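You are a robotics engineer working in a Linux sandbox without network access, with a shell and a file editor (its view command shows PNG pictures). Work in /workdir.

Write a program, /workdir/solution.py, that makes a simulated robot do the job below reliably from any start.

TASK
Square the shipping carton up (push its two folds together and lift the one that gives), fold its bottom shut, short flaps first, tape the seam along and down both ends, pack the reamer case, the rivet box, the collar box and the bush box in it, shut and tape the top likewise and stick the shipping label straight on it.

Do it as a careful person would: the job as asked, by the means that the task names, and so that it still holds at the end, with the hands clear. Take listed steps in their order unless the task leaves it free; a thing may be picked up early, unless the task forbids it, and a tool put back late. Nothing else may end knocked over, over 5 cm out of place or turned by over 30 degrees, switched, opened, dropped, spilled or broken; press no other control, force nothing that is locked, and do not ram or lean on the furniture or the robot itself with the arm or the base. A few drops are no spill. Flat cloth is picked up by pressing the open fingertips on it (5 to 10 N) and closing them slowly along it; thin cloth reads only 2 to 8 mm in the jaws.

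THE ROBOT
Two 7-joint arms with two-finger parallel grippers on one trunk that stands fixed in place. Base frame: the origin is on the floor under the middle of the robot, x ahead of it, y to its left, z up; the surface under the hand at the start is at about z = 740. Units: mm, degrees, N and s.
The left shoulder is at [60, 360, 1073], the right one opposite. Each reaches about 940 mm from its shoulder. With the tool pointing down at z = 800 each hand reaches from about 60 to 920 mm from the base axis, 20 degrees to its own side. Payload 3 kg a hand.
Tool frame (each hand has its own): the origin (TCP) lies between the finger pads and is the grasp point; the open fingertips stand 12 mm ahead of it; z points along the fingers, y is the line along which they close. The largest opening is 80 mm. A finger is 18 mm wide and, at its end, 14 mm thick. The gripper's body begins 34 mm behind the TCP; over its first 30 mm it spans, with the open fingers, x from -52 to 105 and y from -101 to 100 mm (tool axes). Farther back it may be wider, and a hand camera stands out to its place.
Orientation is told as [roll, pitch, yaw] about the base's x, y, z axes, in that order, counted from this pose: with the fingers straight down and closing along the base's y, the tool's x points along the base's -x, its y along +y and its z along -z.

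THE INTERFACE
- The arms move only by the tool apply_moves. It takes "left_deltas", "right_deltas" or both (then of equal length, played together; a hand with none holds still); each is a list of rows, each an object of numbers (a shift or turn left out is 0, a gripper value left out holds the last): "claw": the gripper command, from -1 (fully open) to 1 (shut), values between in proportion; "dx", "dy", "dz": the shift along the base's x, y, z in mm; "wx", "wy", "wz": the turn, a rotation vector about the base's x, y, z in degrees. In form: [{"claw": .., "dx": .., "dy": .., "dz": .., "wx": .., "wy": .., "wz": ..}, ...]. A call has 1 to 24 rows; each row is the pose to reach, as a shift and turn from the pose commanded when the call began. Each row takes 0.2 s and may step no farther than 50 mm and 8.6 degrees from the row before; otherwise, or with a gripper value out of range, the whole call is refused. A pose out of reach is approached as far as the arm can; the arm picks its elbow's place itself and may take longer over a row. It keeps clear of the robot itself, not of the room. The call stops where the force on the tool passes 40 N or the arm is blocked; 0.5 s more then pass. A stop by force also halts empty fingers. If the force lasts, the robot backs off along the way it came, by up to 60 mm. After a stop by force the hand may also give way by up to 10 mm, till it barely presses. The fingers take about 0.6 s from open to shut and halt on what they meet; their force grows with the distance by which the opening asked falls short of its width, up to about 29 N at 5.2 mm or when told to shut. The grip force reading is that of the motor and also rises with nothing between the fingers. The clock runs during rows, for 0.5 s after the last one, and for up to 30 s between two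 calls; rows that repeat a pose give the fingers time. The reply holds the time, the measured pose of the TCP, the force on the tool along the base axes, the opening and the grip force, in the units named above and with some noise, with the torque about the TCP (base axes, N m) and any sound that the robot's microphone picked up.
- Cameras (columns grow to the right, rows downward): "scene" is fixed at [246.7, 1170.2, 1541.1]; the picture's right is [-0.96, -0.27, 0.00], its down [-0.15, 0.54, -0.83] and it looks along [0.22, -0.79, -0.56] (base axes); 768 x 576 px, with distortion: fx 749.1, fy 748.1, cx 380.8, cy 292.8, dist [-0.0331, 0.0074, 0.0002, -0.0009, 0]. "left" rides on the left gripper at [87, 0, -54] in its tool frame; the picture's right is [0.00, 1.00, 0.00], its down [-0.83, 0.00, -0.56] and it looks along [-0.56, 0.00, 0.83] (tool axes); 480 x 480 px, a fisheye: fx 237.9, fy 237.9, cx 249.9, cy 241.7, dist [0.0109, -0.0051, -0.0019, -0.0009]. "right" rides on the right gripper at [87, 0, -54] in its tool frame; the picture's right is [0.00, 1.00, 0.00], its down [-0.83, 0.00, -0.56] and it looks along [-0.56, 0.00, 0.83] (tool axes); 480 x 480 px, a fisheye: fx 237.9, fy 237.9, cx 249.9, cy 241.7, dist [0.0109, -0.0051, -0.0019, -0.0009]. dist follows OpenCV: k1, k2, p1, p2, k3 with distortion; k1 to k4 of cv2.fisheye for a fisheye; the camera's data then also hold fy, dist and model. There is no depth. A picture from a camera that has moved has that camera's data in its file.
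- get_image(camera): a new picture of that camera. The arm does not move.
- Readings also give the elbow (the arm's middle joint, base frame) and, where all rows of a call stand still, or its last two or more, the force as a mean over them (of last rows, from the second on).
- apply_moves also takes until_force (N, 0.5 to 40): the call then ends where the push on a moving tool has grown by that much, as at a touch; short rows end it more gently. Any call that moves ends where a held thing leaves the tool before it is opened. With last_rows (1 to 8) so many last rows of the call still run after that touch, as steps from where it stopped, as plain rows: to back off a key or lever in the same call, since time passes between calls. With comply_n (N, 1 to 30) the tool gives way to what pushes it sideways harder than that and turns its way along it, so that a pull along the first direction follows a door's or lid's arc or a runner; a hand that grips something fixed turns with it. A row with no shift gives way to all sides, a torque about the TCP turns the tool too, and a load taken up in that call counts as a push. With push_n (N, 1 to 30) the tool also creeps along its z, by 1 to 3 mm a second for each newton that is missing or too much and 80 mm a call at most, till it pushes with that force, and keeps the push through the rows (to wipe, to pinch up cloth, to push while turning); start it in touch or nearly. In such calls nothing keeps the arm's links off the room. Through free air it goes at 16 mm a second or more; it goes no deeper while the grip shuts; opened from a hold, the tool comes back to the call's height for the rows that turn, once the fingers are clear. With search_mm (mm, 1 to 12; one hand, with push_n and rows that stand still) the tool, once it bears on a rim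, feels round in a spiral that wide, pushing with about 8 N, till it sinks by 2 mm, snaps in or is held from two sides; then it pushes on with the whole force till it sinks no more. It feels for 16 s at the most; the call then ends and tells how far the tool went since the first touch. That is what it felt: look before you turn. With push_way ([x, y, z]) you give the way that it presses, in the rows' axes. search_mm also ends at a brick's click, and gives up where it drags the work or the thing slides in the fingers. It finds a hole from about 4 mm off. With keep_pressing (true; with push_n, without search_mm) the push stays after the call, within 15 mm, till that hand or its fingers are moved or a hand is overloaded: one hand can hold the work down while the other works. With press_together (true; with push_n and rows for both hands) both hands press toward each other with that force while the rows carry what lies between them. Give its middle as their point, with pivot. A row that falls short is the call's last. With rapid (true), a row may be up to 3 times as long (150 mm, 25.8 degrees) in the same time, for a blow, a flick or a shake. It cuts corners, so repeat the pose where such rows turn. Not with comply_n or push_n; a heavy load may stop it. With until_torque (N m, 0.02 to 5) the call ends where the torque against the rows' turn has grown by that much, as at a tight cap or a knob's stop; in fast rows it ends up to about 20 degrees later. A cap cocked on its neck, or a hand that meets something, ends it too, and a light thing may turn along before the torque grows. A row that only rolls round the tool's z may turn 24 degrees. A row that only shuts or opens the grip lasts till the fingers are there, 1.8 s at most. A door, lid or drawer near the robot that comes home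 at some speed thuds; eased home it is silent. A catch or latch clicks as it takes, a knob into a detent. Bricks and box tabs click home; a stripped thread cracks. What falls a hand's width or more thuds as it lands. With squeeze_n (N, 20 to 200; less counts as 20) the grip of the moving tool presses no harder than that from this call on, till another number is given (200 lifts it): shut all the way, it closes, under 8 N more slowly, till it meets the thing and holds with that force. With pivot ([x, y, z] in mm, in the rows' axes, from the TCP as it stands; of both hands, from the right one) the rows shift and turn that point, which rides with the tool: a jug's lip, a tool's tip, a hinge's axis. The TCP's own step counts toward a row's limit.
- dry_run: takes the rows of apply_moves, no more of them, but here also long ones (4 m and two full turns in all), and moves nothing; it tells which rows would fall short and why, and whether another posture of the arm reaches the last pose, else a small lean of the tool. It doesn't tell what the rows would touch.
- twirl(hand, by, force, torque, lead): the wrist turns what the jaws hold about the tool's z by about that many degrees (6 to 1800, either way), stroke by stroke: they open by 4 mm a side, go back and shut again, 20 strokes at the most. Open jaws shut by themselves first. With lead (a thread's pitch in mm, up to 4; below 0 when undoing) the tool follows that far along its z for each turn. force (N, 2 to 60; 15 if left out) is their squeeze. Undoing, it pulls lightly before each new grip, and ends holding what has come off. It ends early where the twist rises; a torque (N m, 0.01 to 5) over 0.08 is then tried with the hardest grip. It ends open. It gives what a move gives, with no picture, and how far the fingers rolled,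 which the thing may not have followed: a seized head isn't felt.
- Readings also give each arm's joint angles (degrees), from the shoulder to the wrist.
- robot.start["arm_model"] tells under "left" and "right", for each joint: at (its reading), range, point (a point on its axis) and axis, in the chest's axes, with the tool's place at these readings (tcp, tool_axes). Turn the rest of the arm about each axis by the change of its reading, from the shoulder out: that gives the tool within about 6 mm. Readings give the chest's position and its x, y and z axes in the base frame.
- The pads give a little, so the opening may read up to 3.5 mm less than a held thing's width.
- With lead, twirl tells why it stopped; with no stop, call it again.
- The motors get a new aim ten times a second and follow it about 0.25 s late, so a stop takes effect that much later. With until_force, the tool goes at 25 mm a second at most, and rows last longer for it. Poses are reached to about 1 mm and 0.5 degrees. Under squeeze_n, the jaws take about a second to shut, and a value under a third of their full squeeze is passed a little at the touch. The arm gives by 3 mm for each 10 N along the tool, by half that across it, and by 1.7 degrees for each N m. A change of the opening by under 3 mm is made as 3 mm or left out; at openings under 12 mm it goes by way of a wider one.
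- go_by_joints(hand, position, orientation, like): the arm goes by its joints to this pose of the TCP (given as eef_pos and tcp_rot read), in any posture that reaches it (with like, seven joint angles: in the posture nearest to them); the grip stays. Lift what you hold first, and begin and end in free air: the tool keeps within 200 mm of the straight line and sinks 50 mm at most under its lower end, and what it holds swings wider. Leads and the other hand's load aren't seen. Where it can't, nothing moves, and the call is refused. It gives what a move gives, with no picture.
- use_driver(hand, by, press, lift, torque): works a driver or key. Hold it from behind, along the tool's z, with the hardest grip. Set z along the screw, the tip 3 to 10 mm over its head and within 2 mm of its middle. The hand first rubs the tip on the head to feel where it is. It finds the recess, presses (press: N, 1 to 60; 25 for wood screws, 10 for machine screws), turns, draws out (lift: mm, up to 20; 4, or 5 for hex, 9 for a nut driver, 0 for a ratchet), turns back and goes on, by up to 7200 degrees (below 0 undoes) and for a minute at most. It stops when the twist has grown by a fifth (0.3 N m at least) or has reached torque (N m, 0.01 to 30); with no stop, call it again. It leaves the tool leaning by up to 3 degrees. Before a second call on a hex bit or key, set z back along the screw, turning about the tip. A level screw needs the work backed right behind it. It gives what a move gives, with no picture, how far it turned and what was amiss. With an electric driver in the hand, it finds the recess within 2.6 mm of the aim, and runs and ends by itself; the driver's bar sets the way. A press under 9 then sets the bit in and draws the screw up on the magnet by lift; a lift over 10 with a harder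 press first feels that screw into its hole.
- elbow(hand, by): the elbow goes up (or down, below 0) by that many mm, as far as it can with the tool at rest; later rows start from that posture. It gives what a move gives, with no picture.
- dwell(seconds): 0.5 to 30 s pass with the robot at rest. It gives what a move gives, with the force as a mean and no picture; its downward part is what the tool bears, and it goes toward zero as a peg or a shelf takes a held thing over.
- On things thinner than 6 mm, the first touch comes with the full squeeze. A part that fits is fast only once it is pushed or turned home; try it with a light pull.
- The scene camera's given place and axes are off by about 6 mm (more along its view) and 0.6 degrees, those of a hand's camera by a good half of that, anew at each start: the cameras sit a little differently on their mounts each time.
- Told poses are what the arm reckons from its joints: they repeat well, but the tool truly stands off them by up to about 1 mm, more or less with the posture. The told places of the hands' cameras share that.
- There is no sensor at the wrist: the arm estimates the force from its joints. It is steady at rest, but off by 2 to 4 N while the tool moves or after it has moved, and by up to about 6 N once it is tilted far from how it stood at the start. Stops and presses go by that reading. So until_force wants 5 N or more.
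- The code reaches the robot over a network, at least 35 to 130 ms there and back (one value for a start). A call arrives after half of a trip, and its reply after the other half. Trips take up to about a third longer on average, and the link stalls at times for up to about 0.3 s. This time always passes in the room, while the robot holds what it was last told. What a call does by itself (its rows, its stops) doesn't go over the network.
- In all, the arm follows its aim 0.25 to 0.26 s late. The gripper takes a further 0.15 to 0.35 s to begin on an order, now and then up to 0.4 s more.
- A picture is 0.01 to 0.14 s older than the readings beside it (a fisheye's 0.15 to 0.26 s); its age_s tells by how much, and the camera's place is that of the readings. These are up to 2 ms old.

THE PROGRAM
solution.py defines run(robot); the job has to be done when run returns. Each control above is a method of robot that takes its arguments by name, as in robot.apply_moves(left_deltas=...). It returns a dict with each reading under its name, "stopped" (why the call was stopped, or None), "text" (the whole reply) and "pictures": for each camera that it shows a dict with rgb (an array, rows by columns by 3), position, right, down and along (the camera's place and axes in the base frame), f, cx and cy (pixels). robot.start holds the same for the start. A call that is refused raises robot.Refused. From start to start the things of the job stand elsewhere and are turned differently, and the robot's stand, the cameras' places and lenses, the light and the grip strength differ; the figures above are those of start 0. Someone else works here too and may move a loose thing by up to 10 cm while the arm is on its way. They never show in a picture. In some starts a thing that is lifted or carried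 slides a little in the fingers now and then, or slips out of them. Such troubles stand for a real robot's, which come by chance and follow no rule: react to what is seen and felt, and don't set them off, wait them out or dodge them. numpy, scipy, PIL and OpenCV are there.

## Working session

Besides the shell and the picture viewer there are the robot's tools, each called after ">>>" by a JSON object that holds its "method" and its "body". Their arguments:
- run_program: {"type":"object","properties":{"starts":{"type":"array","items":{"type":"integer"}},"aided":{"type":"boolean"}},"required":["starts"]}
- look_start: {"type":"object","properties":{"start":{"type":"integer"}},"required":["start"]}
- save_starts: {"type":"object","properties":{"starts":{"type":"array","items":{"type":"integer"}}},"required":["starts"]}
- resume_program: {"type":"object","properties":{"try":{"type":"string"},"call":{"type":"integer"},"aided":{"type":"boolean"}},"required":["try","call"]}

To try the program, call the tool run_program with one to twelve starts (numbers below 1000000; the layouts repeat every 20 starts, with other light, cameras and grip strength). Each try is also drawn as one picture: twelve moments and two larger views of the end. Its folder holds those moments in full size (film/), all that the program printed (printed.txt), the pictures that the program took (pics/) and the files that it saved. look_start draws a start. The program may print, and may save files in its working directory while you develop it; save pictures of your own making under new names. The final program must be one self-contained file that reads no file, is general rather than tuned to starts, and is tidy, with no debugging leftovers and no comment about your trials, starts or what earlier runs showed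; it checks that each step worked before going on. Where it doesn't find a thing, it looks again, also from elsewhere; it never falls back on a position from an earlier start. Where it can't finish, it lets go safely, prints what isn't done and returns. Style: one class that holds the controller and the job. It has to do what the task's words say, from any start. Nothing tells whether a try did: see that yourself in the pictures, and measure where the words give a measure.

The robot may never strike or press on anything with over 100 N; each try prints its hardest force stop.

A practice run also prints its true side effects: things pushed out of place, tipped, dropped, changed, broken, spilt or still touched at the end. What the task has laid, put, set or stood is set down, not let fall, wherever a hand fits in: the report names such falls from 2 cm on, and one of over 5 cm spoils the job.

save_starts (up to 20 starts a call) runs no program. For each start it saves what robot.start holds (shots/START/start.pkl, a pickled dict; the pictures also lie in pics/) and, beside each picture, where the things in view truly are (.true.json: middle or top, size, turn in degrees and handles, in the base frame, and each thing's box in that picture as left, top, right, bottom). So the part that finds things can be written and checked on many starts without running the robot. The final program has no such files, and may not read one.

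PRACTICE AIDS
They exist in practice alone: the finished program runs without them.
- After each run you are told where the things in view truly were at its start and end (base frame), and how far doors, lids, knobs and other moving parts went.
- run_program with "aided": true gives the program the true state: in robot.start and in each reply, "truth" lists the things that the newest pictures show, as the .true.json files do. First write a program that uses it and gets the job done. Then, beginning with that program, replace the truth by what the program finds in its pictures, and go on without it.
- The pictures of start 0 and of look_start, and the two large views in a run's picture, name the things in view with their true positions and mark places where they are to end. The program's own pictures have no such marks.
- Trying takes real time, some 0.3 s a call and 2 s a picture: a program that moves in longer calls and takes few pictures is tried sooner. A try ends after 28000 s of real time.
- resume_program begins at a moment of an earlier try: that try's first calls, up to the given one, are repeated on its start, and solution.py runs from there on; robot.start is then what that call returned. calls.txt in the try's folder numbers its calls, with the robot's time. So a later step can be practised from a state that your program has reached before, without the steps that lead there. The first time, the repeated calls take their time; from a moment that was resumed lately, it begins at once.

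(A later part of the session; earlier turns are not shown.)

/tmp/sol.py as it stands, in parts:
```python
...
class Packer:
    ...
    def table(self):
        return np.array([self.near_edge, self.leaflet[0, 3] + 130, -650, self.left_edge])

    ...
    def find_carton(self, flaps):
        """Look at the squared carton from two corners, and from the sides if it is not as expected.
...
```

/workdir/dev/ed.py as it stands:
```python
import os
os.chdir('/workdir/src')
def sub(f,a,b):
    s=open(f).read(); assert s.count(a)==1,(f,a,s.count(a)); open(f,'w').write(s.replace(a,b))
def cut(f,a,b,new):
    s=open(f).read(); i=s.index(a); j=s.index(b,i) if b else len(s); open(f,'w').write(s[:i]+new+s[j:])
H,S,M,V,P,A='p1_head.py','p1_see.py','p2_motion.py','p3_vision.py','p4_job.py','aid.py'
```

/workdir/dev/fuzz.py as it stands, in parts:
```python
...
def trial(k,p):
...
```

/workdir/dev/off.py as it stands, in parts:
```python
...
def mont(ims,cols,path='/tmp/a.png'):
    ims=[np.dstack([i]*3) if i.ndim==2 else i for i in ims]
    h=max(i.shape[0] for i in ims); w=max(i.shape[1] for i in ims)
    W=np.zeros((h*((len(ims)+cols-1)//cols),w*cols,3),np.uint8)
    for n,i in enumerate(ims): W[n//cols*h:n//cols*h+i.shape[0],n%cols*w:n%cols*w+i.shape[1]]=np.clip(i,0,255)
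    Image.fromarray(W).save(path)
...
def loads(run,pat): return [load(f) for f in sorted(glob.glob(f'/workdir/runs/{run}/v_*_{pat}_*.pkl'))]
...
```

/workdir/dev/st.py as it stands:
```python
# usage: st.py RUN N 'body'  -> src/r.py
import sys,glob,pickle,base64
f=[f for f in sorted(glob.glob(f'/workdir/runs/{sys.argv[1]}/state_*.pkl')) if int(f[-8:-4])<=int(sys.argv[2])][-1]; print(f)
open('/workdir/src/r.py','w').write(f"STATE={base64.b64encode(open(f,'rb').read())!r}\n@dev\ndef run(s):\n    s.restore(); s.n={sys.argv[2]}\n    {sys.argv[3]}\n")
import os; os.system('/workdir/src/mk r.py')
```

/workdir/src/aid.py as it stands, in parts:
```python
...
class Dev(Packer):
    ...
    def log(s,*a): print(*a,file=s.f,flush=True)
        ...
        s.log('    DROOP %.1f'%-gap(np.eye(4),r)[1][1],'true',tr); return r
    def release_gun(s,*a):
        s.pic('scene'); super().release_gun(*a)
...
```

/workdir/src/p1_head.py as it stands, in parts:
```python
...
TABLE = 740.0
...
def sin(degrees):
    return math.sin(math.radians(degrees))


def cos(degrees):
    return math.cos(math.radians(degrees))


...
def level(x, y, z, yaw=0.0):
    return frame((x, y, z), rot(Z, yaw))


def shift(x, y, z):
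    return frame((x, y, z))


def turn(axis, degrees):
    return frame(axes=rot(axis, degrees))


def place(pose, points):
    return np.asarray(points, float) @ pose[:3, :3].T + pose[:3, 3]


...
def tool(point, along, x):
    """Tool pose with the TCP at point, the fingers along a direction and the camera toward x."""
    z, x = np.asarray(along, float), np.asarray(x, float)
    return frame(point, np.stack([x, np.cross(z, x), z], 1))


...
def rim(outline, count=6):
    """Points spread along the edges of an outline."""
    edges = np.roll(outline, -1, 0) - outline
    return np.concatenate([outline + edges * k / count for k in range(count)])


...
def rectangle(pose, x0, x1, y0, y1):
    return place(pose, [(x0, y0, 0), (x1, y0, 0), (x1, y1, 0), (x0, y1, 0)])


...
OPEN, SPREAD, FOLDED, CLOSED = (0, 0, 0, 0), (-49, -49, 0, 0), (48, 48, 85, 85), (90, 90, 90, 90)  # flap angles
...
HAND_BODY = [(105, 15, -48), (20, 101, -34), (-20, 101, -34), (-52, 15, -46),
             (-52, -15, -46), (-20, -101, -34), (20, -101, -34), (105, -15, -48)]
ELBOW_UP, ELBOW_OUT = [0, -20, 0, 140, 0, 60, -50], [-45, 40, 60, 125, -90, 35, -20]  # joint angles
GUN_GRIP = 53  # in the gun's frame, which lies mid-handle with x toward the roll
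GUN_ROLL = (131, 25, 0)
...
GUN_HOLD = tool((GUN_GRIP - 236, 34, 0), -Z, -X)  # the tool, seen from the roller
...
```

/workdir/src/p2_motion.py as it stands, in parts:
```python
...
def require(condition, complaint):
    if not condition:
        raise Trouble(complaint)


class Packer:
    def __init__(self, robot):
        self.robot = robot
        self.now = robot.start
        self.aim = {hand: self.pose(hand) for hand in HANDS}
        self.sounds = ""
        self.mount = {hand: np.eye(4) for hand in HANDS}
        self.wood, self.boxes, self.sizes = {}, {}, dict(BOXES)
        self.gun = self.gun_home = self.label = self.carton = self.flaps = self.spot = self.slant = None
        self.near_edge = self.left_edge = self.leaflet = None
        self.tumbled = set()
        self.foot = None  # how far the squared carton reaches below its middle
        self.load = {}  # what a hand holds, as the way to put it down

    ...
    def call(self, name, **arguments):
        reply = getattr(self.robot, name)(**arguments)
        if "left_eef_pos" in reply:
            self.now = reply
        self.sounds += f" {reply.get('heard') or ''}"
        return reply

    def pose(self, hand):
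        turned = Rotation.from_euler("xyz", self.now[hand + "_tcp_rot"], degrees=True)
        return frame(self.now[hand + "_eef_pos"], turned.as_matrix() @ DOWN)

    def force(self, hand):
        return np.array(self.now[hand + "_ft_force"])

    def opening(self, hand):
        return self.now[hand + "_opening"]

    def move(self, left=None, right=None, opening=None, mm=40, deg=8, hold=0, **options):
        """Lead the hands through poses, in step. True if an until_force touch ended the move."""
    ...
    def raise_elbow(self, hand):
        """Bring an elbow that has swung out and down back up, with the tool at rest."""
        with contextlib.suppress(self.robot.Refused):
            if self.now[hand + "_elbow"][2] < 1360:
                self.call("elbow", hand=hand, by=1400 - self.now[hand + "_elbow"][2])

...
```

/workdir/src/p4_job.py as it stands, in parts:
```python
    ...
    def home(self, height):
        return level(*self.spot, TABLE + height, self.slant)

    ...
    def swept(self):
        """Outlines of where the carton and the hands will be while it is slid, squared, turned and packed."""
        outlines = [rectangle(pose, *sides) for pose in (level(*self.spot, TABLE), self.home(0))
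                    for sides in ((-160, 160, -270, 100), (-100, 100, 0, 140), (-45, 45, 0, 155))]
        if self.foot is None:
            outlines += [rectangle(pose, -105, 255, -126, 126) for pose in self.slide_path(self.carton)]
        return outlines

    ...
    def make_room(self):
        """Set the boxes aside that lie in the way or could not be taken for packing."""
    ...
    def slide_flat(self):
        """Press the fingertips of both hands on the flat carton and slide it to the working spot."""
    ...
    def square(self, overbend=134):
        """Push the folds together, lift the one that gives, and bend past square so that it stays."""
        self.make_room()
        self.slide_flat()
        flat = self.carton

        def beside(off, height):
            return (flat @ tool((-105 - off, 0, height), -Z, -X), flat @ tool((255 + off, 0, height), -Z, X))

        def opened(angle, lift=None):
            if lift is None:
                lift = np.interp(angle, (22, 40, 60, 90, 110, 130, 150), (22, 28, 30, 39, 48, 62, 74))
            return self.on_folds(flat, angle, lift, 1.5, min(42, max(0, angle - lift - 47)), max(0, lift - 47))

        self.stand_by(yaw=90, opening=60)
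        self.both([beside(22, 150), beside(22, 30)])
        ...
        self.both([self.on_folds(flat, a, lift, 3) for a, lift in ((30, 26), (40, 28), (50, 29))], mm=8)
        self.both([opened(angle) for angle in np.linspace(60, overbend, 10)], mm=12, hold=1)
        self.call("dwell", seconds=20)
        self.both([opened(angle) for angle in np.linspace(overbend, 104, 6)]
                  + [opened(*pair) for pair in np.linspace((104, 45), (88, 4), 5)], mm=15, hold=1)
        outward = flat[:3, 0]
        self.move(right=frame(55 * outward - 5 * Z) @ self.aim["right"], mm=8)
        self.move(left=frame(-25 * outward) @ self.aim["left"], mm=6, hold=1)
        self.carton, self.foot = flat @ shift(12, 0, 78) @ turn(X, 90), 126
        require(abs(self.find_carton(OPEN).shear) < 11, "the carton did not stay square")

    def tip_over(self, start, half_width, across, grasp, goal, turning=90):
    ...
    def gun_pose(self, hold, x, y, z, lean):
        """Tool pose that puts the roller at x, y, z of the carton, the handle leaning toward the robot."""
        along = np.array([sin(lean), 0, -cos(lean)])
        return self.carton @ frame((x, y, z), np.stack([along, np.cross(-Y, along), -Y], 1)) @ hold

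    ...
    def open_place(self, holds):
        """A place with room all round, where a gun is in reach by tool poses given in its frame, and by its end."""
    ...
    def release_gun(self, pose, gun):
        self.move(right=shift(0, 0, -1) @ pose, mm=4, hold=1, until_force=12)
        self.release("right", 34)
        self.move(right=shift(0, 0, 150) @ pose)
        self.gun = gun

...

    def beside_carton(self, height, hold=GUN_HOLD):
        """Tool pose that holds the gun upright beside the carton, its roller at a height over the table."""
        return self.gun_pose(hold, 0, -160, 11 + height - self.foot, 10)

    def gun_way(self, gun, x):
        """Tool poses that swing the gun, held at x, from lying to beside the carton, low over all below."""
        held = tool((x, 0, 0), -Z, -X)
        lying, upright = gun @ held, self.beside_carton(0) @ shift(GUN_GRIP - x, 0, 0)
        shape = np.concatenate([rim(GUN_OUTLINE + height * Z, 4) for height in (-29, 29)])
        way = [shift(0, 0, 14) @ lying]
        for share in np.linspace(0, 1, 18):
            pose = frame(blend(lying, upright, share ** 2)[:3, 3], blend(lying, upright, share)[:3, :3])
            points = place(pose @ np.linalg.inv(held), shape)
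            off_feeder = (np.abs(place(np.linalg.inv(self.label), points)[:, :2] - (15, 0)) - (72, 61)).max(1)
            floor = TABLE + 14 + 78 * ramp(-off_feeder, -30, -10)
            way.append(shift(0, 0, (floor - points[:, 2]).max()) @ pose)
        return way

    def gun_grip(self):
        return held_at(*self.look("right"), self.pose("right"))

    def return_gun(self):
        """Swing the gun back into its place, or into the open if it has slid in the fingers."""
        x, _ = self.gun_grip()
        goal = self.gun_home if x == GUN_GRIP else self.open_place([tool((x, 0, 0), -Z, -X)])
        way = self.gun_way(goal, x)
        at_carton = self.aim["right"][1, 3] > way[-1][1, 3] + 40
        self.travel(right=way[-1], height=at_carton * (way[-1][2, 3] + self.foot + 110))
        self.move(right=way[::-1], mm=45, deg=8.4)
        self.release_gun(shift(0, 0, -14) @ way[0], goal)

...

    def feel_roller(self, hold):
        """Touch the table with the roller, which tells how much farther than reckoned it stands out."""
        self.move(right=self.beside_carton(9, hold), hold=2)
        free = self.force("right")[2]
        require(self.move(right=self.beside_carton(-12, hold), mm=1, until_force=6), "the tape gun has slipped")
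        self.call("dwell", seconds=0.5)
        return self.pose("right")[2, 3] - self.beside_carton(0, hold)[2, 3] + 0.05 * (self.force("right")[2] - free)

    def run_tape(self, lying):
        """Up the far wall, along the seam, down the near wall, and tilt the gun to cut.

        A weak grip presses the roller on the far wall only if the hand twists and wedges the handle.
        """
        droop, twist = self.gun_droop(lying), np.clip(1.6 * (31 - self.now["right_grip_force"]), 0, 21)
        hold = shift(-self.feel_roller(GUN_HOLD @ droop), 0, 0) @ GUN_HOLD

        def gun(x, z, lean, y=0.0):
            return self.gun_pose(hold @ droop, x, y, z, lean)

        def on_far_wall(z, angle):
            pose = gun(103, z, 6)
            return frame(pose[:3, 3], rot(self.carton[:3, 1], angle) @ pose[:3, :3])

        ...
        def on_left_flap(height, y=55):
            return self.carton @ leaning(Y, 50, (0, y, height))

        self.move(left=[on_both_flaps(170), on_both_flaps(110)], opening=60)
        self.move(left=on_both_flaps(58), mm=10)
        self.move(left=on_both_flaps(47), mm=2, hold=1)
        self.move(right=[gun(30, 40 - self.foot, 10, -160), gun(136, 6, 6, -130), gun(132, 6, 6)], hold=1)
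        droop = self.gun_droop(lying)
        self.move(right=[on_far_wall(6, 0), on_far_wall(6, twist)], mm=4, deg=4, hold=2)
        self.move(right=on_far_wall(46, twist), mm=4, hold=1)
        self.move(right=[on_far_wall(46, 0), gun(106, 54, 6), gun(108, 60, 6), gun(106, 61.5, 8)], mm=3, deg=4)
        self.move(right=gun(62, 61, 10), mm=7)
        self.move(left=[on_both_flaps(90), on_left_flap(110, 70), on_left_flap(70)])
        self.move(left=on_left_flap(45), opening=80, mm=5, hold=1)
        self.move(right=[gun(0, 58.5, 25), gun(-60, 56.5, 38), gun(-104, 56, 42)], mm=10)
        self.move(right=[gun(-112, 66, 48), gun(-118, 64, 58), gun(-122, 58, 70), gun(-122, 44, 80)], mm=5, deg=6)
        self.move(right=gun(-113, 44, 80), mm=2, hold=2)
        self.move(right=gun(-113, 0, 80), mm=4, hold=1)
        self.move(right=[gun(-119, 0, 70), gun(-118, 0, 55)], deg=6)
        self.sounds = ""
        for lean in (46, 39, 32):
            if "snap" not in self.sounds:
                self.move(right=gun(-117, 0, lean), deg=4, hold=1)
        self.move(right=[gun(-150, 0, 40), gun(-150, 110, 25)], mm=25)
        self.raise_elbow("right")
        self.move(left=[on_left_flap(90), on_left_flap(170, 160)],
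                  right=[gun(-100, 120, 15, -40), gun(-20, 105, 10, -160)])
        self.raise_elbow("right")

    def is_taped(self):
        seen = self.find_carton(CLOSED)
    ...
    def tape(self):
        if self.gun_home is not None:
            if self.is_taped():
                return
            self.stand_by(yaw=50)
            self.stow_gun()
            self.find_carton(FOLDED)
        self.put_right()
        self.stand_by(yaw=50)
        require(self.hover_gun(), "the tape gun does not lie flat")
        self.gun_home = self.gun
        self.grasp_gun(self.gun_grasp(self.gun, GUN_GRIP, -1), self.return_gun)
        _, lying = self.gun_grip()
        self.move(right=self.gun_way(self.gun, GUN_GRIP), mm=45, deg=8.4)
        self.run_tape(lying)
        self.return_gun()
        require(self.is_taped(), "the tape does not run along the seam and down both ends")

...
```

```bash
cd /workdir/dev; python3 - <<'EOF'
from ed import *
sub(H,"GUN_GRIP = 53 ","GUN_GRIP = 58 ")
cut(P,'    def return_gun(self):','        way = self.gun_way(goal, x)','''    def return_gun(self, x=GUN_GRIP):
        """Swing the gun, held at x, back into its place, or into the open if it has slid far in the fingers."""
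        x = min(x, self.gun_grip()[0])
        goal = self.gun_home if x > 30 else self.open_place([tool((x, 0, 0), -Z, -X)])
''')
cut(P,'    def feel_roller(self, hold):','    def run_tape(','''    def feel_roller(self, touching):
        """Lower the roller to where it should touch. Returns how much farther than reckoned it stands out."""
        self.move(right=shift(0, 0, 9) @ touching, mm=20, hold=2)
        free = self.force("right")[2]
        require(self.move(right=shift(0, 0, -12) @ touching, mm=1, until_force=6), "the tape gun has slipped")
        self.call("dwell", seconds=0.5)
        return self.pose("right")[2, 3] - touching[2, 3] + 0.05 * (self.force("right")[2] - free)

''')
sub(P,"self.feel_roller(GUN_HOLD @ droop)","self.feel_roller(self.beside_carton(GUN_HOLD @ droop))")
cut(P,'    def beside_carton(','    def gun_way(','''    def beside_carton(self, hold=GUN_HOLD):
        """Tool pose that holds the gun upright beside the carton, its roller on the table."""
        return self.gun_pose(hold, 0, -160, 11 - self.foot, 10)

''')
sub(P,"self.beside_carton(0) @ shift(GUN_GRIP","self.beside_carton() @ shift(GUN_GRIP")
cut(P,"        self.move(right=[on_far_wall(6, 0)","        self.move(right=gun(62, 61, 10), mm=7)",'''        self.move(right=[on_far_wall(6, 0), on_far_wall(6 + twist / 4, twist)], mm=4, deg=4, hold=2)
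        self.move(right=on_far_wall(46 + twist / 4, twist), mm=4, hold=1)
        hold = shift(-twist / 2, 0, 0) @ hold
        self.move(right=[on_far_wall(46, 0), gun(106, 54, 6), gun(108, 60, 6), gun(108, 68, 8)], mm=3, deg=4)
        hold = shift(-self.feel_roller(gun(102, 62.5, 10)), 0, 0) @ hold
''')
sub(P,'''        A weak grip presses the roller on the far wall only if the hand twists and wedges the handle.
''','''        A weak grip presses the roller on the far wall only if the hand twists and wedges the handle,
        which then creeps out of the fingers. Returns where along its handle the gun is held in the end.
''')
sub(P,'''gun(-20, 105, 10, -160)])
        self.raise_elbow("right")
''','''gun(-20, 105, 10, -160)])
        self.raise_elbow("right")
        return 236 + hold[0, 3]
''')
sub(P,"        self.run_tape(lying)\n        self.return_gun()\n","        self.return_gun(self.run_tape(lying))\n")
sub(A,"    def release_gun(s,*a):","    def feel_roller(s,t):\n        r=super().feel_roller(t); s.log('    FEEL %.1f'%r); return r\n    def release_gun(s,*a):")
EOF
cd ..; ./ctx 075_start49 5 12 175 | cut -c1-175 | head -42; ./ctx 075_start51 3 0 200;  ./ctx 075_start59 3 0 200
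```

```text
#42 t=77.7 square L [558 98 832] [0 0 -90] F[-1 8 -2] o60 R [561 -267 754] [0 0 90] F[0 -9 -3] o60 
#43 t=79.9 square L [558 86 856] [0 0 -90] F[-3 8 0] o60 R [561 -257 803] [0 0 90] F[-1 -7 0] o60 
#44 t=84.7 square L [558 -2 938] [0 -23 -90] F[-2 4 1] o60 R [560 -171 885] [0 -17 90] F[1 -3 -1] o60 
#45 t=105.2 square L [558 -2 937] [0 -23 -90] F[-1 4 0] o60 R [560 -171 885] [0 -17 90] F[1 -3 0] o60 
#46 t=109.5 square L [557 111 786] [0 -33 -89] F[-2 0 0] o60 R [560 -142 896] [0 0 90] F[-1 -1 0] o60 stopped in row 19 (left hand): the force on the tool passed its limit at 
MISHAP stopped in row 19 (left hand): the force on the tool passed its limit at 40 N (the readings are from after the stop)
#56 t=125.0 go_by_joints L [480 340 1060] [0 0 -50] F[0 0 -1] o80 stops so far: 1, the hardest at 40 N
#58 t=128.4 go_by_joints R [480 -340 1060] [0 0 50] F[1 -1 -2] o80 stops so far: 1, the hardest at 40 N
#59 t=130.6 stand_by L [480 340 1060] [0 0 0] F[0 1 -1] o80 R [480 -340 1060] [0 0 0] F[1 0 0] o80 stops so far: 1, the hardest at 40 N
 SEEN rivet box [528.1 347.5 776. ] -2.2 fit [0.87] err [-0.9 -1.5] -0.2 tilt 0
 SEEN collar box [531.6 244. 776. ] -62.2 fit [0.7] err [-1.4 -1. ] -1.2 tilt 0
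 SEEN bush box [414.7 230.8 774. ] -75.4 fit [0.73] err [-0.3 -3.2] 0.6 tilt 0
 SEEN reamer case [676.7 411.9 764. ] -1.0 fit [0.64] err [-2.3 -3.1] -1.0 tilt 0
#62 t=135.5 slide_flat L [477 7 906] [1 0 -87] F[0 -1 11] o60 R [490 -238 900] [0 0 93] F[0 -1 0] o60 stops so far: 1, the hardest at 40 N
#65 t=138.4 look_over L [547 254 1084] [0 9 -100] F[0 0 -1] o80 R [547 -254 1083] [0 9 100] F[0 -1 0] o80 stops so far: 1, the hardest at 40 N
#68 t=143.4 look_over L [534 230 1121] [0 19 0] F[0 2 -1] o80 R [535 -230 1121] [0 19 0] F[0 -2 -2] o80 stops so far: 1, the hardest at 40 N
#71 t=147.1 look_over L [449 338 1051] [0 19 -40] F[0 1 0] o80 R [449 -339 1051] [0 19 40] F[-2 -1 -1] o80 stops so far: 1, the hardest at 40 N
#74 t=151.6 look_over L [674 236 1077] [0 14 40] F[-1 0 -1] o80 R [674 -236 1077] [0 14 -40] F[-1 0 0] o80 stops so far: 1, the hardest at 40 N
 NOT FOUND flat carton [0.14, 0.17, 0.26, 0.11, 0.22]
MISHAP the flat carton cannot be found
#86 t=162.3 go_by_joints L [480 340 1060] [0 0 -50] F[1 0 0] o80 stops so far: 1, the hardest at 40 N
#88 t=166.5 go_by_joints R [480 -340 1060] [0 0 50] F[0 -2 -2] o80 stops so far: 1, the hardest at 40 N
#89 t=168.7 stand_by L [480 340 1060] [0 0 0] F[-1 -1 0] o80 R [480 -340 1060] [0 0 0] F[-1 -2 -2] o80 stops so far: 1, the hardest at 40 N
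 SEEN rivet box [528.4 347.5 776. ] -2.4 fit [0.87] err [-0.6 -1.5] -0.4 tilt 0
 SEEN collar box [531.8 244. 776. ] -62.2 fit [0.71] err [-1.2 -1. ] -1.2 tilt 0
 SEEN bush box [414.7 230.8 774. ] -76.0 fit [0.74] err [-0.3 -3.2] 0.0 tilt 0
 SEEN reamer case [677.2 411.5 764. ] -1.0 fit [0.6] err [-1.8 -3.5] -1.0 tilt 0
#92 t=173.6 slide_flat L [476 9 902] [0 0 -87] F[-1 0 4] o60 R [490 -239 900] [0 0 93] F[-1 -1 -1] o60 stops so far: 1, the hardest at 40 N
#95 t=176.4 look_over L [546 254 1083] [0 9 -100] F[-1 1 -1] o80 R [546 -254 1083] [0 9 100] F[0 -2 -1] o80 stops so far: 1, the hardest at 40 N
#98 t=181.2 look_over L [534 230 1120] [0 19 0] F[0 3 -2] o80 R [535 -230 1120] [0 19 0] F[0 -1 -3] o80 stops so far: 1, the hardest at 40 N
#101 t=185.0 look_over L [450 338 1051] [0 19 -40] F[-1 0 -1] o80 R [450 -338 1051] [0 19 40] F[-1 -1 -1] o80 stops so far: 1, the hardest at 40 N
#104 t=189.6 look_over L [675 236 1077] [0 14 40] F[-1 0 -1] o80 R [675 -235 1077] [0 14 -40] F[0 -1 -1] o80 stops so far: 1, the hardest at 40 N
--
#173 t=304.8 slide_flat L [549 42 785] [0 0 -88] F[-1 0 0] o80 R [557 -208 785] [0 0 92] F[-1 -1 0] o80 stops so far: 1, the hardest at 40 N
#174 t=306.4 slide_flat L [549 42 765] [0 0 -88] F[-2 1 2] o80 R [557 -207 765] [0 0 92] F[0 0 0] o80 stops so far: 1, the hardest at 40 N
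#175 t=308.1 slide_flat L [549 42 764] [0 0 -88] F[-4 4 10] o80 R [557 -207 762] [0 0 92] F[-2 -2 9] o80 stops so far: 1, the hardest at 40 N
#176 t=311.5 slide_flat L [559 48 765] [0 0 -90] F[-5 -1 8] o80 R [561 -201 762] [0 0 90] F[-4 -6 10] o80 stops so far: 1, the hardest at 40 N
#177 t=312.7 slide_flat L [560 50 816] [0 0 -90] F[0 1 -1] o80 R [560 -199 814] [0 0 90] F[0 -2 -2] o80 stops so far: 1, the hardest at 40 N
MISHAP the flat carton could not be slid to the working spot
#187 t=323.7 go_by_joints L [480 340 1060] [0 0 -50] F[0 -1 0] o80 stops so far: 1, the hardest at 40 N
#189 t=327.7 go_by_joints R [480 -340 1060] [0 0 50] F[-1 0 0] o80 stops so far: 1, the hardest at 40 N
#190 t=329.9 stand_by L [480 340 1060] [0 0 0] F[0 0 0] o80 R [480 -340 1060] [0 0 0] F[-1 -1 -1] o80 stops so far: 1, the hardest at 40 N
#306 t=694.1 take_label R [762 -388 828] [-33 0 99] F[-3 -2 1] o41 
#307 t=696.1 take_label R [762 -387 843] [-33 0 99] F[3 -1 1] o40 
#308 t=697.5 take_label R [764 -387 848] [-34 0 99] F[5 -1 6] o0g35 stopped in row 1 (right hand): the force on the tool passed its limit at 40 N (the readings are from after the stop); the commanded 
MISHAP stopped in row 1 (right hand): the force on the tool passed its limit at 40 N (the readings are from after the stop)
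 SEEN bush box [337. 393.2 774. ] -40.6 fit [0.7] err [-2. -1.8] 0.4 tilt 0
#183 t=406.1 pick L [348 406 798] [-10 0 -130] F[1 0 -2] o76 
#184 t=407.1 pick L [348 406 795] [-10 0 -130] F[0 0 0] o76 stopped in row 3 (left hand): the force on the tool changed by as much as was asked; the commanded pose now lies on the row's line, as far a
MISHAP the fingers missed the bush box
--
#336 t=721.6 take_label R [661 -365 828] [-33 0 82] F[0 -2 -2] o40 
#337 t=723.6 take_label R [660 -365 843] [-33 0 82] F[1 -2 -2] o40 
#338 t=725.1 take_label R [661 -366 847] [-34 0 82] F[3 -2 4] o0g43 stopped in row 2 (right hand): the force on the tool passed its limit at 40 N (the readings are from after the stop); the commanded 
MISHAP stopped in row 2 (right hand): the force on the tool passed its limit at 40 N (the readings are from after the stop)
```

```bash
cd /workdir; for r in 075_start47 075_start49 075_start51 075_start56 075_start59 072_start68 072_start50 072_start42 072_start46 058_start40 058_start41; do echo "$r $(./lg $r 300 | grep "SEEN shipping label" | tail -1 | sed 's/.*err/err/' | cut -c1-22) $(./lg $r 300 | grep take_label | sed 's/.*R \[\([^]]*\)\] \[[^]]*\] \(F\[[^]]*\]\) \(o[0-9g]*\)\( stopped\)\?.*/\2\3\4/' | sed -n '4,7p;11,14p' | tr '\n' ' ')"; done;  ./lg 075_start49 150 | grep "^#3[0-9] \|^#4[01] \|SEEN shipping carton\|#47" | head -14;  ./lg 075_start56 150 | grep " square " | tail -10; ls runs/075_start49/*mishap* | head -2; ls runs/075_start49/pics | grep "scene.png" | head -3
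```

```text
075_start47 err [-0.8 0. ] 0.0 til F[1 2 0]o40 F[3 2 6]o0g32 F[0 1 0]o0g31 
075_start49 err [-0.3 -1.8] 0.0 ti F[1 -2 -1]o40 F[2 -1 1]o0g27 F[2 -2 -2]o0g27 
075_start51 err [-0.8 -1.4] -0.7 t F[3 -1 1]o40 F[5 -1 6]o0g35 stopped F[2 0 0]o40 F[2 -1 2]o40 F[3 -1 0]o0g34 
075_start56 err [1.8 -0.8] 0.0 til F[-2 0 -1]o40 F[3 1 6]o0g30 F[0 0 1]o0g31 
075_start59 err [-1.2 -0.9] 0.0 ti F[1 -2 -2]o40 F[3 -2 4]o0g43 stopped F[1 -1 2]o40 F[0 -1 0]o40 F[1 0 -2]o0g42 
072_start68 err [-0.8 0.9] -0.2 ti F[-2 0 0]o40 F[1 -2 8]o0g38 F[-2 0 1]o0g38 
072_start50 err [0.5 0.8] -0.2 til F[-1 0 1]o40 F[0 0 1]o0g37 F[-1 0 1]o0g37 
072_start42 err [-0.6 -1. ] 0.3 ti F[1 0 0]o40 F[1 1 5]o0g42 F[0 0 1]o0g42 
072_start46 err [-0.6 -0.5] 0.0 ti F[-1 0 -3]o40 F[2 1 5]o0g22 F[0 0 -1]o0g22 
058_start40 err [-1.5 -0.6] 0.2 ti F[1 -1 -2]o40 F[5 1 5]o0g34 F[1 0 -2]o0g34 
058_start41 err [2.2 1. ] 0.2 tilt F[-1 1 0]o40 F[-5 0 5]o0g25 F[-1 2 0]o0g25 
 SEEN shipping carton [474.5 -39.1 740. ] -83.4 fit [0.65] err [-0.5 -2.1] -0.4 tilt 0
 SEEN shipping carton [476. -37.6 740. ] -83.2 fit [0.66] err [1. -0.6] -0.2 tilt 0
#30 t=54.0 slide_flat L [478 13 762] [0 0 -86] F[-2 4 8] o60 R [493 -237 765] [0 0 94] F[-4 -2 10] o60 
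#31 t=57.3 slide_flat L [566 48 761] [0 0 -94] F[-6 -1 10] o60 R [553 -201 765] [0 0 87] F[-3 -4 6] o60 
#32 t=58.5 slide_flat L [567 51 813] [0 0 -93] F[-1 1 0] o60 R [553 -200 817] [0 0 87] F[-1 -1 -1] o60 
#33 t=60.3 slide_flat L [560 50 900] [0 0 -90] F[0 1 0] o60 R [560 -200 900] [0 0 90] F[0 -1 -1] o60 
 SEEN shipping carton [558. -1.8 740. ] -89.4 fit [0.66] err [1. -1.8] 0.6 tilt 0
#36 t=63.5 stand_by L [480 339 1061] [0 0 -90] F[-2 0 0] o60 R [479 -340 1060] [0 0 90] F[0 -1 0] o60 
#37 t=66.5 square L [557 125 770] [0 0 -89] F[1 3 0] o60 R [561 -278 770] [0 0 90] F[0 -1 -1] o60 
#38 t=67.4 square L [557 125 754] [0 0 -89] F[-1 1 1] o60 R [561 -279 754] [0 0 90] F[0 0 0] o60 
#39 t=68.8 square L [556 112 754] [0 0 -89] F[0 3 0] o60 R [561 -266 754] [0 0 90] F[0 -4 -2] o60 
#40 t=71.0 square L [558 112 754] [0 1 -90] F[-2 26 4] o60 R [561 -266 754] [0 0 90] F[1 -28 0] o60 
#41 t=76.3 square L [558 102 821] [0 0 -90] F[-2 11 -1] o60 R [561 -267 754] [0 0 90] F[0 -12 -3] o60 
#47 PIC scene Bb=0.1 Bt=0.0 Bw=91.4 carton [560.0, -18.0, 742.0] yaw -90.0 tilt 0 lbf=0.0 ltf=0.0 lw=88.6 rbf=-0.0 rtf=0.1 rw=88.6
#39 t=75.5 square L [559 113 754] [0 0 -90] F[-1 2 -1] o60 R [560 -266 754] [0 0 90] F[1 0 0] o60 
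#40 t=77.8 square L [560 112 754] [0 1 -90] F[-2 26 5] o60 R [561 -265 754] [0 0 90] F[1 -25 1] o60 
#41 t=83.2 square L [560 102 820] [0 0 -90] F[-1 10 0] o60 R [560 -266 753] [0 0 90] F[1 -9 -1] o60 
#42 t=84.7 square L [560 98 831] [0 0 -90] F[0 8 -1] o60 R [560 -266 753] [0 0 90] F[2 -7 -3] o60 
#43 t=87.0 square L [560 88 855] [0 0 -90] F[-1 7 -1] o60 R [560 -256 803] [0 0 90] F[-1 -5 0] o60 
#44 t=91.8 square L [560 -2 937] [0 -22 -90] F[-1 4 2] o60 R [560 -171 884] [0 -18 90] F[0 -3 0] o60 
#45 t=112.5 square L [559 -1 936] [0 -22 -90] F[-1 4 1] o60 R [560 -171 885] [0 -18 90] F[0 -3 0] o60 
#46 t=117.2 square L [558 118 761] [0 -37 -90] F[2 1 0] o60 R [561 -133 898] [0 0 90] F[0 -1 0] o60 
#47 t=119.2 square R [560 -188 892] [0 0 90] F[0 -1 2] o60 
#48 t=121.1 square L [559 143 761] [0 -37 -90] F[1 -1 0] o60 
runs/075_start49/v_048_mishap_left.pkl
runs/075_start49/v_049_mishap_right.pkl
000_scene.png
060_scene.png
095_scene.png
```

```bash
cd /workdir/dev; cat > w1.py <<'EOF'
import fuzz,sys,numpy as np
from fuzz import *
rec={}
orig=Packer.play
def play(s,rows,o,opt):
    f=sys._getframe(1); names=[]
    while f: names.append(f.f_code.co_name); f=f.f_back
    if not any(n in names for n in('make_room','pack','survey','slide_flat')):
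        tag=[n for n in names if n in('square','stand_up','swing_round','spread','fold','tape','lay_down','set_upright','stick_label','press_label')]
        for r in rows:
            for h,p in r.items():
                op=o if o is not None else s.opening(h)
                body=rim(np.array(HAND_BODY,float),3); wrist=[(55*cos(a),55*sin(a),-z) for a in range(0,360,30) for z in(110,160,210,260)]
                P=place(np.linalg.inv(level(*s.spot,TABLE))@p,[*rim(rectangle(shift(0,0,12),-10,10,-op/2-14,op/2+14),3),*body,*(body-60*Z),*wrist])
                P=P[P[:,2]<44]
                if len(P) and tag: rec.setdefault((tag[-1],h),[]).append(P)
    return orig(s,rows,o,opt)
Packer.play=play
trial(int(sys.argv[1]),0)
for k,v in rec.items():
    P=np.concatenate(v); print(k,'x',P[:,0].min().round(),P[:,0].max().round(),'y',P[:,1].min().round(),P[:,1].max().round(),'zmin',P[:,2].min().round(),[ (y,P[P[:,1]>y,0].min().round(),P[P[:,1]>y,0].max().round()) for y in(100,140,160,200,240) if (P[:,1]>y).any()])
EOF
python3 w1.py 9 | sed 's/np.float64//g'; sed -n '/^def locate_carton/,/^def taped/p' ../src/p1_see.py
```

```text
('square', 'left') x -101.0 101.0 y 92.0 293.0 zmin -4.0 [(100, (-101.0), (101.0)), (140, (-101.0), (101.0)), (160, (-101.0), (101.0)), (200, (-72.0), (72.0)), (240, (-15.0), (15.0))]
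('square', 'right') x -44.0 44.0 y -287.0 -243.0 zmin 2.0 []
('tape', 'right') x -311.0 -73.0 y -499.0 -34.0 zmin 12.0 []
('lay_down', 'left') x 103.0 118.0 y 108.0 161.0 zmin 33.0 [(100, (103.0), (118.0)), (140, (103.0), (118.0)), (160, (103.0), (103.0))]
('lay_down', 'right') x 103.0 118.0 y -161.0 -108.0 zmin 33.0 []
('set_upright', 'left') x 8.0 118.0 y 83.0 227.0 zmin 4.0 [(100, (8.0), (118.0)), (140, (8.0), (118.0)), (160, (8.0), (118.0)), (200, (8.0), (103.0))]
('set_upright', 'right') x 8.0 118.0 y -227.0 -83.0 zmin 4.0 []
('fold', 'left') x -15.0 15.0 y 268.0 268.0 zmin 41.0 [(100, (-15.0), (15.0)), (140, (-15.0), (15.0)), (160, (-15.0), (15.0)), (200, (-15.0), (15.0)), (240, (-15.0), (15.0))]
('fold', 'right') x -15.0 15.0 y -268.0 -268.0 zmin 41.0 []
def locate_carton(views, guess, foot, expected, reach=110):
    """Pose, flap angles and shear of the squared carton, and how well its edges show."""
    pose, flaps, shear, still = guess, np.array(expected, float), 0.0, np.zeros((1, 3))

    def score(blur, chosen=slice(None), spacing=12):
        return edge_score(views, blur, place(pose, carton_panels(foot, flaps, shear)), chosen, spacing)

    for blur, far, turned, step in ((3, reach, 4 + reach / 5, 7), (1.5, 8, 3, 2), (0.8, 3, 1.5, 1)):
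        (x, y, yaw), fit = search(score(blur, spacing=8 * blur), (0, 0, 0), (far, far, turned), (step, step, step / 2), 3)
        pose = frame(pose[:3, 3] + (x, y, 0), rot(Z, yaw) @ pose[:3, :3])
        if blur < 1:
            break
        for index in range(4):
            options = expected[index] + np.arange(-24, 25, 3) if blur > 2 else np.arange(-90, 93, 2)
            scores = []
            for flaps[index] in options:
                scores.append(score(blur, [4 + index])(still)[0])
            flaps[index] = options[np.argmax(scores - 0.2 * ramp(np.abs(options - expected[index]), 10, 35))]
        options = shear + np.arange(-4, 5) * blur / 1.5
        scores = []
        for shear in options:
            scores.append(score(blur)(still)[0])
        shear = options[np.argmax(scores)]
    return pose, flaps, shear, fit


def taped_share(views, carton):Exception ignored in: <function _removeHandlerRef at 0x7f89bb987b00>
Traceback (most recent call last):
  File "/workdir/dev/fuzz.py", line 9, in line
AttributeError: 'NoneType' object has no attribute 'DISABLE'
```

```bash
cd /workdir/dev; sed -i 's/P\[:,2\]<44/P[:,2]<40/' w1.py; cat >> w1.py <<'EOF'
for k,v in rec.items():
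    if k[1]=='left':
        P=np.concatenate(v)[:,:2].astype(np.float32); print(k,cv2.approxPolyDP(cv2.convexHull(P),4,True)[:,0].round().astype(int).tolist())
EOF
python3 w1.py 9 2>/dev/null | sed 's/np.float64//g' | tail -3; cat d4.py | head -40
```

```text
('square', 'left') [[101, 180], [15, 257], [-15, 257], [-101, 180], [-101, 155], [-44, 92], [44, 92], [101, 155]]
('lay_down', 'left') [[103, 161], [103, 127], [111, 118], [111, 152]]
('set_upright', 'left') [[103, 203], [8, 208], [12, 87], [91, 99], [118, 151], [118, 185]]
from off import *
D=pickle.load(open('scenes.pkl','rb'))
class R:
    start={h+k:v for h in HANDS for k,v in (('_eef_pos',[400,0,1000]),('_tcp_rot',[0,0,0]))}
def setup(k):
    import copy; s=Packer(R); s.__dict__.update(copy.deepcopy(D[k])); s.choose_spot(); return s
class Stop(Exception): pass
def fake(s):
    s.aim['left']=s.aside('left'); s.H=[]
    def travel(left=None,right=None,height=0,**k):
        if left is not None: s.aim['left']=left; s.H.append(round(height))
    def move(left=None,right=None,**k):
        if left is not None: s.aim['left']=left if isinstance(left,np.ndarray) else left[-1]
        return k.get('until_force')==7
    s.travel,s.move=travel,move; s.look=lambda *a:[]; s.find_box=lambda *a,**k:None; s.stand_by=s.check_neighbours=lambda *a,**k:None
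    s.opening=lambda h:s.w
    op=s.pick
    def pick(n,g): s.w=g.span; s.out.append(f'{n[:3]} {g.room:.0f}'); return op(n,g)
    s.pick=pick; s.grip=lambda *a:s.w; s.out=[]
    def drag(h,n,p,f): s.out.append(f"DRAG {n[:3]} {p[0][:2,3].round()}->{p[-1][:2,3].round()}")
    s.drag=drag
if __name__=='__main__':
  for k in range(20):
    s=setup(k); t=time.time(); fake(s)
    try: s.make_room()
    except Trouble as e: s.out.append(str(e))
    print(k,s.out,'| pack room',[round(s.best_grasp(n,True).room) for n in s.boxes],[h for h in s.H if h>900 and h!=1060],f'{time.time()-t:.1f}s')
```

```bash
cd /workdir/dev; python3 d4.py | cut -c1-130 > /tmp/d4a; python3 - <<'EOF'
from ed import *
sub(P,'''        outlines = [rectangle(pose, *sides) for pose in (level(*self.spot, TABLE), self.home(0))
                    for sides in ((-160, 160, -270, 100), (-100, 100, 0, 140), (-45, 45, 0, 155))]
''','''        outlines = [outline for pose in (level(*self.spot, TABLE), self.home(0))
                    for outline in (rectangle(pose, -160, 160, -270, 100), place(pose, LEFT_HAND_SWEEP))]
''')
sub(H,"ELBOW_UP, ELBOW_OUT =","LEFT_HAND_SWEEP = [(-103, 0, 0), (-103, 180, 0), (-18, 272, 0), (18, 272, 0), (118, 205, 0), (118, 0, 0)]\nELBOW_UP, ELBOW_OUT =")
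sub(P,'''so that it stays."""
        self.make_room()
        self.slide_flat()
        flat = self.carton
''','''so that it stays."""
        if self.flat is not None and self.is_square():
            return
        self.make_room()
        self.slide_flat()
        flat = self.flat = self.carton
''')
sub(P,'''        self.carton, self.foot = flat @ shift(12, 0, 78) @ turn(X, 90), 126
        require(abs(self.find_carton(OPEN).shear) < 11, "the carton did not stay square")
''','''        require(self.is_square(), "the carton did not stay square")

    def is_square(self):
        """Whether the carton stands squared where it lay flat."""
        self.carton, self.foot = self.flat @ shift(12, 0, 78) @ turn(X, 90), 126
        with contextlib.suppress(Trouble):
            if abs(self.find_carton(OPEN).shear) < 11:
                return True
        self.carton, self.foot, self.flaps = self.flat, None, None
        return False
''')
sub(H,"self.near_edge = self.left_edge = self.leaflet = None","self.near_edge = self.left_edge = self.leaflet = self.flat = None")
EOF
python3 d4.py | cut -c1-130 > /tmp/d4b; paste -d'\n' <(cut -d'|' -f1 /tmp/d4a) /tmp/d4b | awk 'NR%2{a=gsub(/,/,",");e=($2=="[]")?0:a+1;next}{print e" -> "$0}'
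```

```text
2 -> 0 ['col 53', 'rea 11'] | pack room [45, 46, 38, 43] [] 2.0s
3 -> 1 ['rea 71', 'col 74', 'riv 46'] | pack room [80, 34, 40, 80] [] 3.5s
2 -> 2 ['rea 42', 'col 19', 'riv 91'] | pack room [20, 18, 71, 20] [] 3.2s
3 -> 3 ['bus 32', 'rea 24', 'col 10'] | pack room [41, 21, 18, 80] [] 3.6s
3 -> 4 ['rea 70', 'bus 60', 'riv 38', 'col 45'] | pack room [80, 40, 20, 80] [] 4.4s
3 -> 5 ['col 92', 'rea 45', 'riv 92'] | pack room [20, 34, 81, 22] [] 2.9s
4 -> 6 ['col 24', 'riv 32', 'bus 96', 'rea 28'] | pack room [69, 21, 18, 20] [] 4.7s
2 -> 7 ['bus 93', 'riv 98', 'rea 39'] | pack room [20, 76, 26, 20] [] 3.0s
3 -> 8 ['bus 36', 'rea 33', 'riv 64'] | pack room [32, 21, 20, 80] [] 3.4s
1 -> 9 ['col 45', 'rea 80'] | pack room [68, 31, 9, 28] [] 2.1s
1 -> 10 ['col 55'] | pack room [33, 34, 61, 74] [] 1.1s
1 -> 11 ['rea 57', 'bus 40'] | pack room [76, 13, 20, 80] [] 2.1s
2 -> 12 ['riv 46', 'col 69'] | pack room [69, 24, 6, 63] [] 2.0s
3 -> 13 ['col 41', 'bus 66', 'rea 62', 'riv 11'] | pack room [20, 21, 18, 20] [] 4.9s
4 -> 14 ['rea 38', 'bus 43', 'col 23', 'riv 11'] | pack room [20, 34, 20, 80] [] 4.6s
3 -> 15 ['riv 49', 'bus 29', 'rea 39'] | pack room [20, 56, 24, 20] [] 3.5s
1 -> 16 ['riv 64', 'col 86', 'rea 15'] | pack room [69, 24, 14, 19] [] 3.3s
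4 -> 17 ['col 48', 'bus 33', 'rea 13', 'riv 93'] | pack room [15, 34, 39, 56] [] 4.4s
3 -> 18 ['bus 27', 'riv 71', 'rea 10'] | pack room [80, 18, 20, 80] [] 3.3s
1 -> 19 ['rea 45'] | pack room [21, 42, 23, 74] [] 1.0sTraceback (most recent call last):
  File "<stdin>", line 32, in <module>
  File "/workdir/dev/ed.py", line 4, in sub
    s=open(f).read(); assert s.count(a)==1,(f,a,s.count(a)); open(f,'w').write(s.replace(a,b))
                             ^^^^^^^^^^^^^
AssertionError: ('p1_head.py', 'self.near_edge = self.left_edge = self.leaflet = None', 0)
```

```bash
cd /workdir/dev; python3 - <<'EOF'
from ed import *
sub(M,"self.near_edge = self.left_edge = self.leaflet = None","self.near_edge = self.left_edge = self.leaflet = self.flat = None")
EOF
python3 fuzz.py 6 2>&1 | grep -v "^not run" | head; N=$(grep -m1 "^STEP tape" ../runs/075_start45/log.txt | sed 's/.*#//'); echo $N; python3 st.py 075_start45 $N "s.attempt(s.tape,2); s.attempt(s.stow_gun)"
```

```text
354 ['The carton is packed, taped and labelled.']
done 6 of 6 []
123
/workdir/runs/075_start45/state_0123.pkl
```

>>> {"method": "resume_program", "body": {"try": "075_start45", "call": 123, "aided": true}}

```text
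start 45: the program ran to its end; ended at 533 s after 133 calls; force stops 0; side effects: none; picture: runs/076_start45/film.png
truly, at the start (base frame, mm): shipping carton middle [549.0, -183.0, 742.0], turned -81.0 degrees; reamer case middle [434.0, 62.0, 752.0], turned 56.0 degrees; shipping carton inside top [505.0, -189.0, 818.0], turned -81.0 degrees; rivet box middle [572.0, -14.0, 758.0], turned 167.0 degrees; collar box middle [620.0, 143.0, 758.0], turned 136.0 degrees; bush box middle [455.0, 328.0, 757.0], turned 78.0 degrees; shipping label middle [818.0, -415.0, 815.0], turned -89.0 degrees; shipping carton back bottom flap middle [484.0, -344.0, 751.0], turned to 0.0 degrees (shut 90.0, open 0.0); shipping carton front bottom flap middle [462.0, -196.0, 742.0], turned to 0.0 degrees (shut 90.0, open 0.0); shipping carton left bottom flap middle [461.0, -166.0, 748.0], turned to 0.0 degrees (shut 90.0, open 0.0); shipping carton back wall middle [572.0, -331.0, 751.0], turned to 178.0 degrees (shut 90.0, open 0.0); shipping carton left wall middle [545.0, -153.0, 748.0], turned to 2.0 degrees (shut 90.0, open 0.0); shipping carton back top flap middle [660.0, -317.0, 751.0], turned to 0.0 degrees (shut 90.0, open 0.0); shipping carton front top flap middle [637.0, -169.0, 742.0], turned to 0.0 degrees (shut 90.0, open 0.0); shipping carton left top flap middle [629.0, -140.0, 748.0], turned to 0.0 degrees (shut 90.0, open 0.0); red tape gun middle [576.0, -500.0, 769.0], turned -15.0 degrees
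truly, at the end (base frame, mm): shipping carton middle [558.0, 86.0, 866.0], turned -177.0 degrees; reamer case middle [758.0, 370.0, 752.0], turned -180.0 degrees; shipping carton inside top [562.0, 10.0, 911.0], turned -177.0 degrees; rivet box middle [608.0, 291.0, 758.0], turned 171.0 degrees; collar box middle [607.0, 369.0, 758.0], turned 180.0 degrees; bush box middle [455.0, 328.0, 757.0], turned 78.0 degrees; shipping label middle [818.0, -415.0, 815.0], turned -89.0 degrees; shipping carton front bottom flap middle [560.0, 48.0, 917.0], turned to 90.0 degrees (shut 90.0, open 0.0); shipping carton back wall middle [561.0, -67.0, 866.0], turned to 91.6 degrees (shut 90.0, open 0.0); red tape gun middle [569.0, -492.0, 769.0], turned -13.0 degrees; shipping carton back bottom flap middle [560.0, -29.0, 917.0], turned to 89.7 degrees (shut 90.0, open 0.0); shipping carton right bottom flap middle [491.0, 5.0, 913.0], turned to 89.7 degrees (shut 90.0, open 0.0); green tray middle [492.0, 553.0, 757.0], turned -90.0 degrees; shipping carton front top flap middle [558.0, 86.0, 778.0], turned to 0.7 degrees (shut 90.0, open 0.0); shipping carton right wall middle [453.0, 5.0, 866.0], turned to 88.4 degrees (shut 90.0, open 0.0); shipping carton back top flap middle [561.0, -67.0, 778.0], turned to 1.3 degrees (shut 90.0, open 0.0)
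truly, parts that move: shipping carton back bottom flap turns from 90 (shut) to 0 (open) degrees: 0 at the start, -89.7 to 89.9 on the way, 89.7 at the end; shipping carton front bottom flap turns from 90 (shut) to 0 (open) degrees: 0 at the start, -89.5 to 90 on the way, 90 at the end; shipping carton left bottom flap turns from 90 (shut) to 0 (open) degrees: 0 at the start, 0 to 102.9 on the way, 89.7 at the end; shipping carton back wall turns from 90 (shut) to 0 (open) degrees: 178 at the start, 45.2 to 178 on the way, 91.6 at the end; shipping carton left wall turns from 90 (shut) to 0 (open) degrees: 2 at the start, 2 to 134.8 on the way, 88.4 at the end; shipping carton back top flap turns from 90 (shut) to 0 (open) degrees: 0 at the start, 0 to 5.6 on the way, 1.3 at the end; shipping carton front top flap turns from 90 (shut) to 0 (open) degrees: 0 at the start, 0 to 7 on the way, 0.7 at the end; shipping carton left top flap turns from 90 (shut) to 0 (open) degrees: 0 at the start, 0 to 0.2 on the way, 0.2 at the end
Trouble: the tape does not run along the seam and down both ends
Trouble: the tape does not run along the seam and down both ends
```

```bash
cd /workdir; ./lg 076 125 | grep -v "run_tape L\|stand_by\|go_by\|grasp_gun\|find_carton\|PIC\|release_gun" | head -44; cd dev; cat > h5.py <<'EOF'
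from off import *
V=loads(sys.argv[1],'find_carton')
mont([cv2.resize(v.rgb[110:330,130:390],None,fx=2,fy=2,interpolation=cv2.INTER_CUBIC) for v in V[int(sys.argv[2]):][:2]],2)
EOF
python3 h5.py 076_start45 0
```

```text
STEP tape #123
#125 t=285.1 hover_gun R [565 -510 958] [0 0 -13] F[0 2 0] o56 
 SEEN red tape gun [478.4 -489.9 769. ] -14.0 fit ([0.74], True) err [-2.6 2.1] 1.0 tilt 0
#131 t=297.6 tape R [551 -148 950] [89 80 -2] F[2 0 -5] o22g20 
 DROOP 5.7 true 6.0
#133 t=299.0 feel_roller R [551 -148 941] [61 78 -30] F[3 1 -5] o22g20 
#134 t=301.3 feel_roller R [551 -148 936] [61 78 -30] F[3 1 -6] o22g20 stopped in row 8 (right hand): the force on the tool c
#135 t=302.4 feel_roller L [480 340 1060] [0 0 -50] F[-2 0 0] o80 R [551 -148 936] [61 78 -30] F[3 1 -6] o22g20 
 FEEL 4.2
#139 t=311.9 run_tape R [696 11 1057] [46 82 -45] F[3 0 -4] o22g20 
 DROOP 5.6 true 5.4
#141 t=315.7 run_tape R [670 10 1061] [-59 79 -150] F[8 0 -6] o30g20 heard: rip
#142 t=318.6 run_tape R [670 10 1101] [-60 79 -150] F[8 0 -6] o30g20 heard: rip, rip
#143 t=322.2 run_tape R [665 12 1127] [54 80 -38] F[2 0 -5] o22g20 
#144 t=323.4 feel_roller R [652 12 1131] [60 79 -31] F[2 0 -5] o22g20 
#145 t=326.1 feel_roller R [652 12 1125] [60 78 -31] F[2 0 -4] o22g20 stopped in row 10 (right hand): the force on the tool c
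#146 t=327.3 feel_roller L [486 13 932] [0 -10 -1] F[-1 -1 2] o60 R [652 12 1125] [60 78 -31] F[2 0 -4] o22g21 
 FEEL 2.2
#147 t=329.1 run_tape R [613 11 1124] [61 78 -30] F[4 0 0] o22g20 heard: rip
#150 t=340.4 run_tape R [389 14 1095] [83 50 -10] F[3 1 0] o22g20 heard: rip, rip, rip, rip
#151 t=342.0 run_tape R [343 15 1089] [84 47 -9] F[3 1 2] o22g20 heard: rip
#152 t=347.4 run_tape R [259 16 1022] [88 20 -7] F[4 0 -5] o22g21 
#153 t=350.1 run_tape R [245 16 977] [89 10 -7] F[2 0 -5] o22g20 
#154 t=352.1 run_tape R [252 16 976] [89 10 -7] F[-1 0 -5] o22g20 
#155 t=355.1 run_tape R [254 16 933] [89 10 -7] F[3 1 -5] o22g20 
#156 t=356.8 run_tape R [294 15 1004] [86 35 -8] F[2 0 -6] o22g20 
#157 t=358.2 run_tape R [319 15 1025] [85 44 -9] F[1 0 -5] o22g20 
#158 t=359.4 run_tape R [339 15 1037] [84 50 -10] F[3 0 -6] o22g20 heard: snap
#159 t=361.6 run_tape R [350 15 1165] [78 64 -14] F[3 0 -5] o22g20 
#162 t=366.0 return_gun R [548 -148 964] [89 80 -2] F[2 0 -4] o22g20 
#163 t=370.5 return_gun R [520 -501 782] [0 0 -14] F[-1 0 -1] o22g19 
 CARTON [555.3 14.3] yaw 0.1 moved 5 flaps [80 76 86 82] shear 1 fit 0.35; err [0.3 5.8] Bb=90 fbf=90 lbf=90 ltf=0 lw=88 rbf=
 TAPE 0.0
MISHAP the tape does not run along the seam and down both ends
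#174 t=382.2 let_go L [676 136 1072] [0 -18 -135] F[-1 -1 -2] o80 R [426 -112 1066] [0 -18 45] F[0 0 -1] o56 
#175 t=383.4 let_go L [676 136 1072] [0 -18 -135] F[-1 -1 -2] o80 
#176 t=384.3 let_go L [676 136 1072] [0 -18 -135] F[-1 -1 -2] o80 
#177 t=385.7 let_go R [426 -112 1066] [0 -18 45] F[0 0 0] o76 
#178 t=386.5 let_go R [426 -112 1066] [0 -18 45] F[0 0 0] o76 
#179 t=390.0 let_go L [480 340 1065] [0 0 -50] F[-2 -1 0] o80 
#181 t=393.0 let_go R [480 -340 1059] [0 0 50] F[-1 -1 0] o76 
 CARTON [554.8 13.6] yaw 0.1 moved 4 flaps [52 70 84 90] shear 1 fit 0.36; err [-0.2 5.1] Bb=90 fbf=90 lbf=90 ltf=0 lw=88 rbf
 CARTON [555. 14.4] yaw -0.0 moved 1 flaps [80 76 84 84] shear 1 fit 0.37; err [0. 5.9] Bb=90 fbf=90 lbf=90 ltf=0 lw=88 rbf=9
 TAPE 0.0
```

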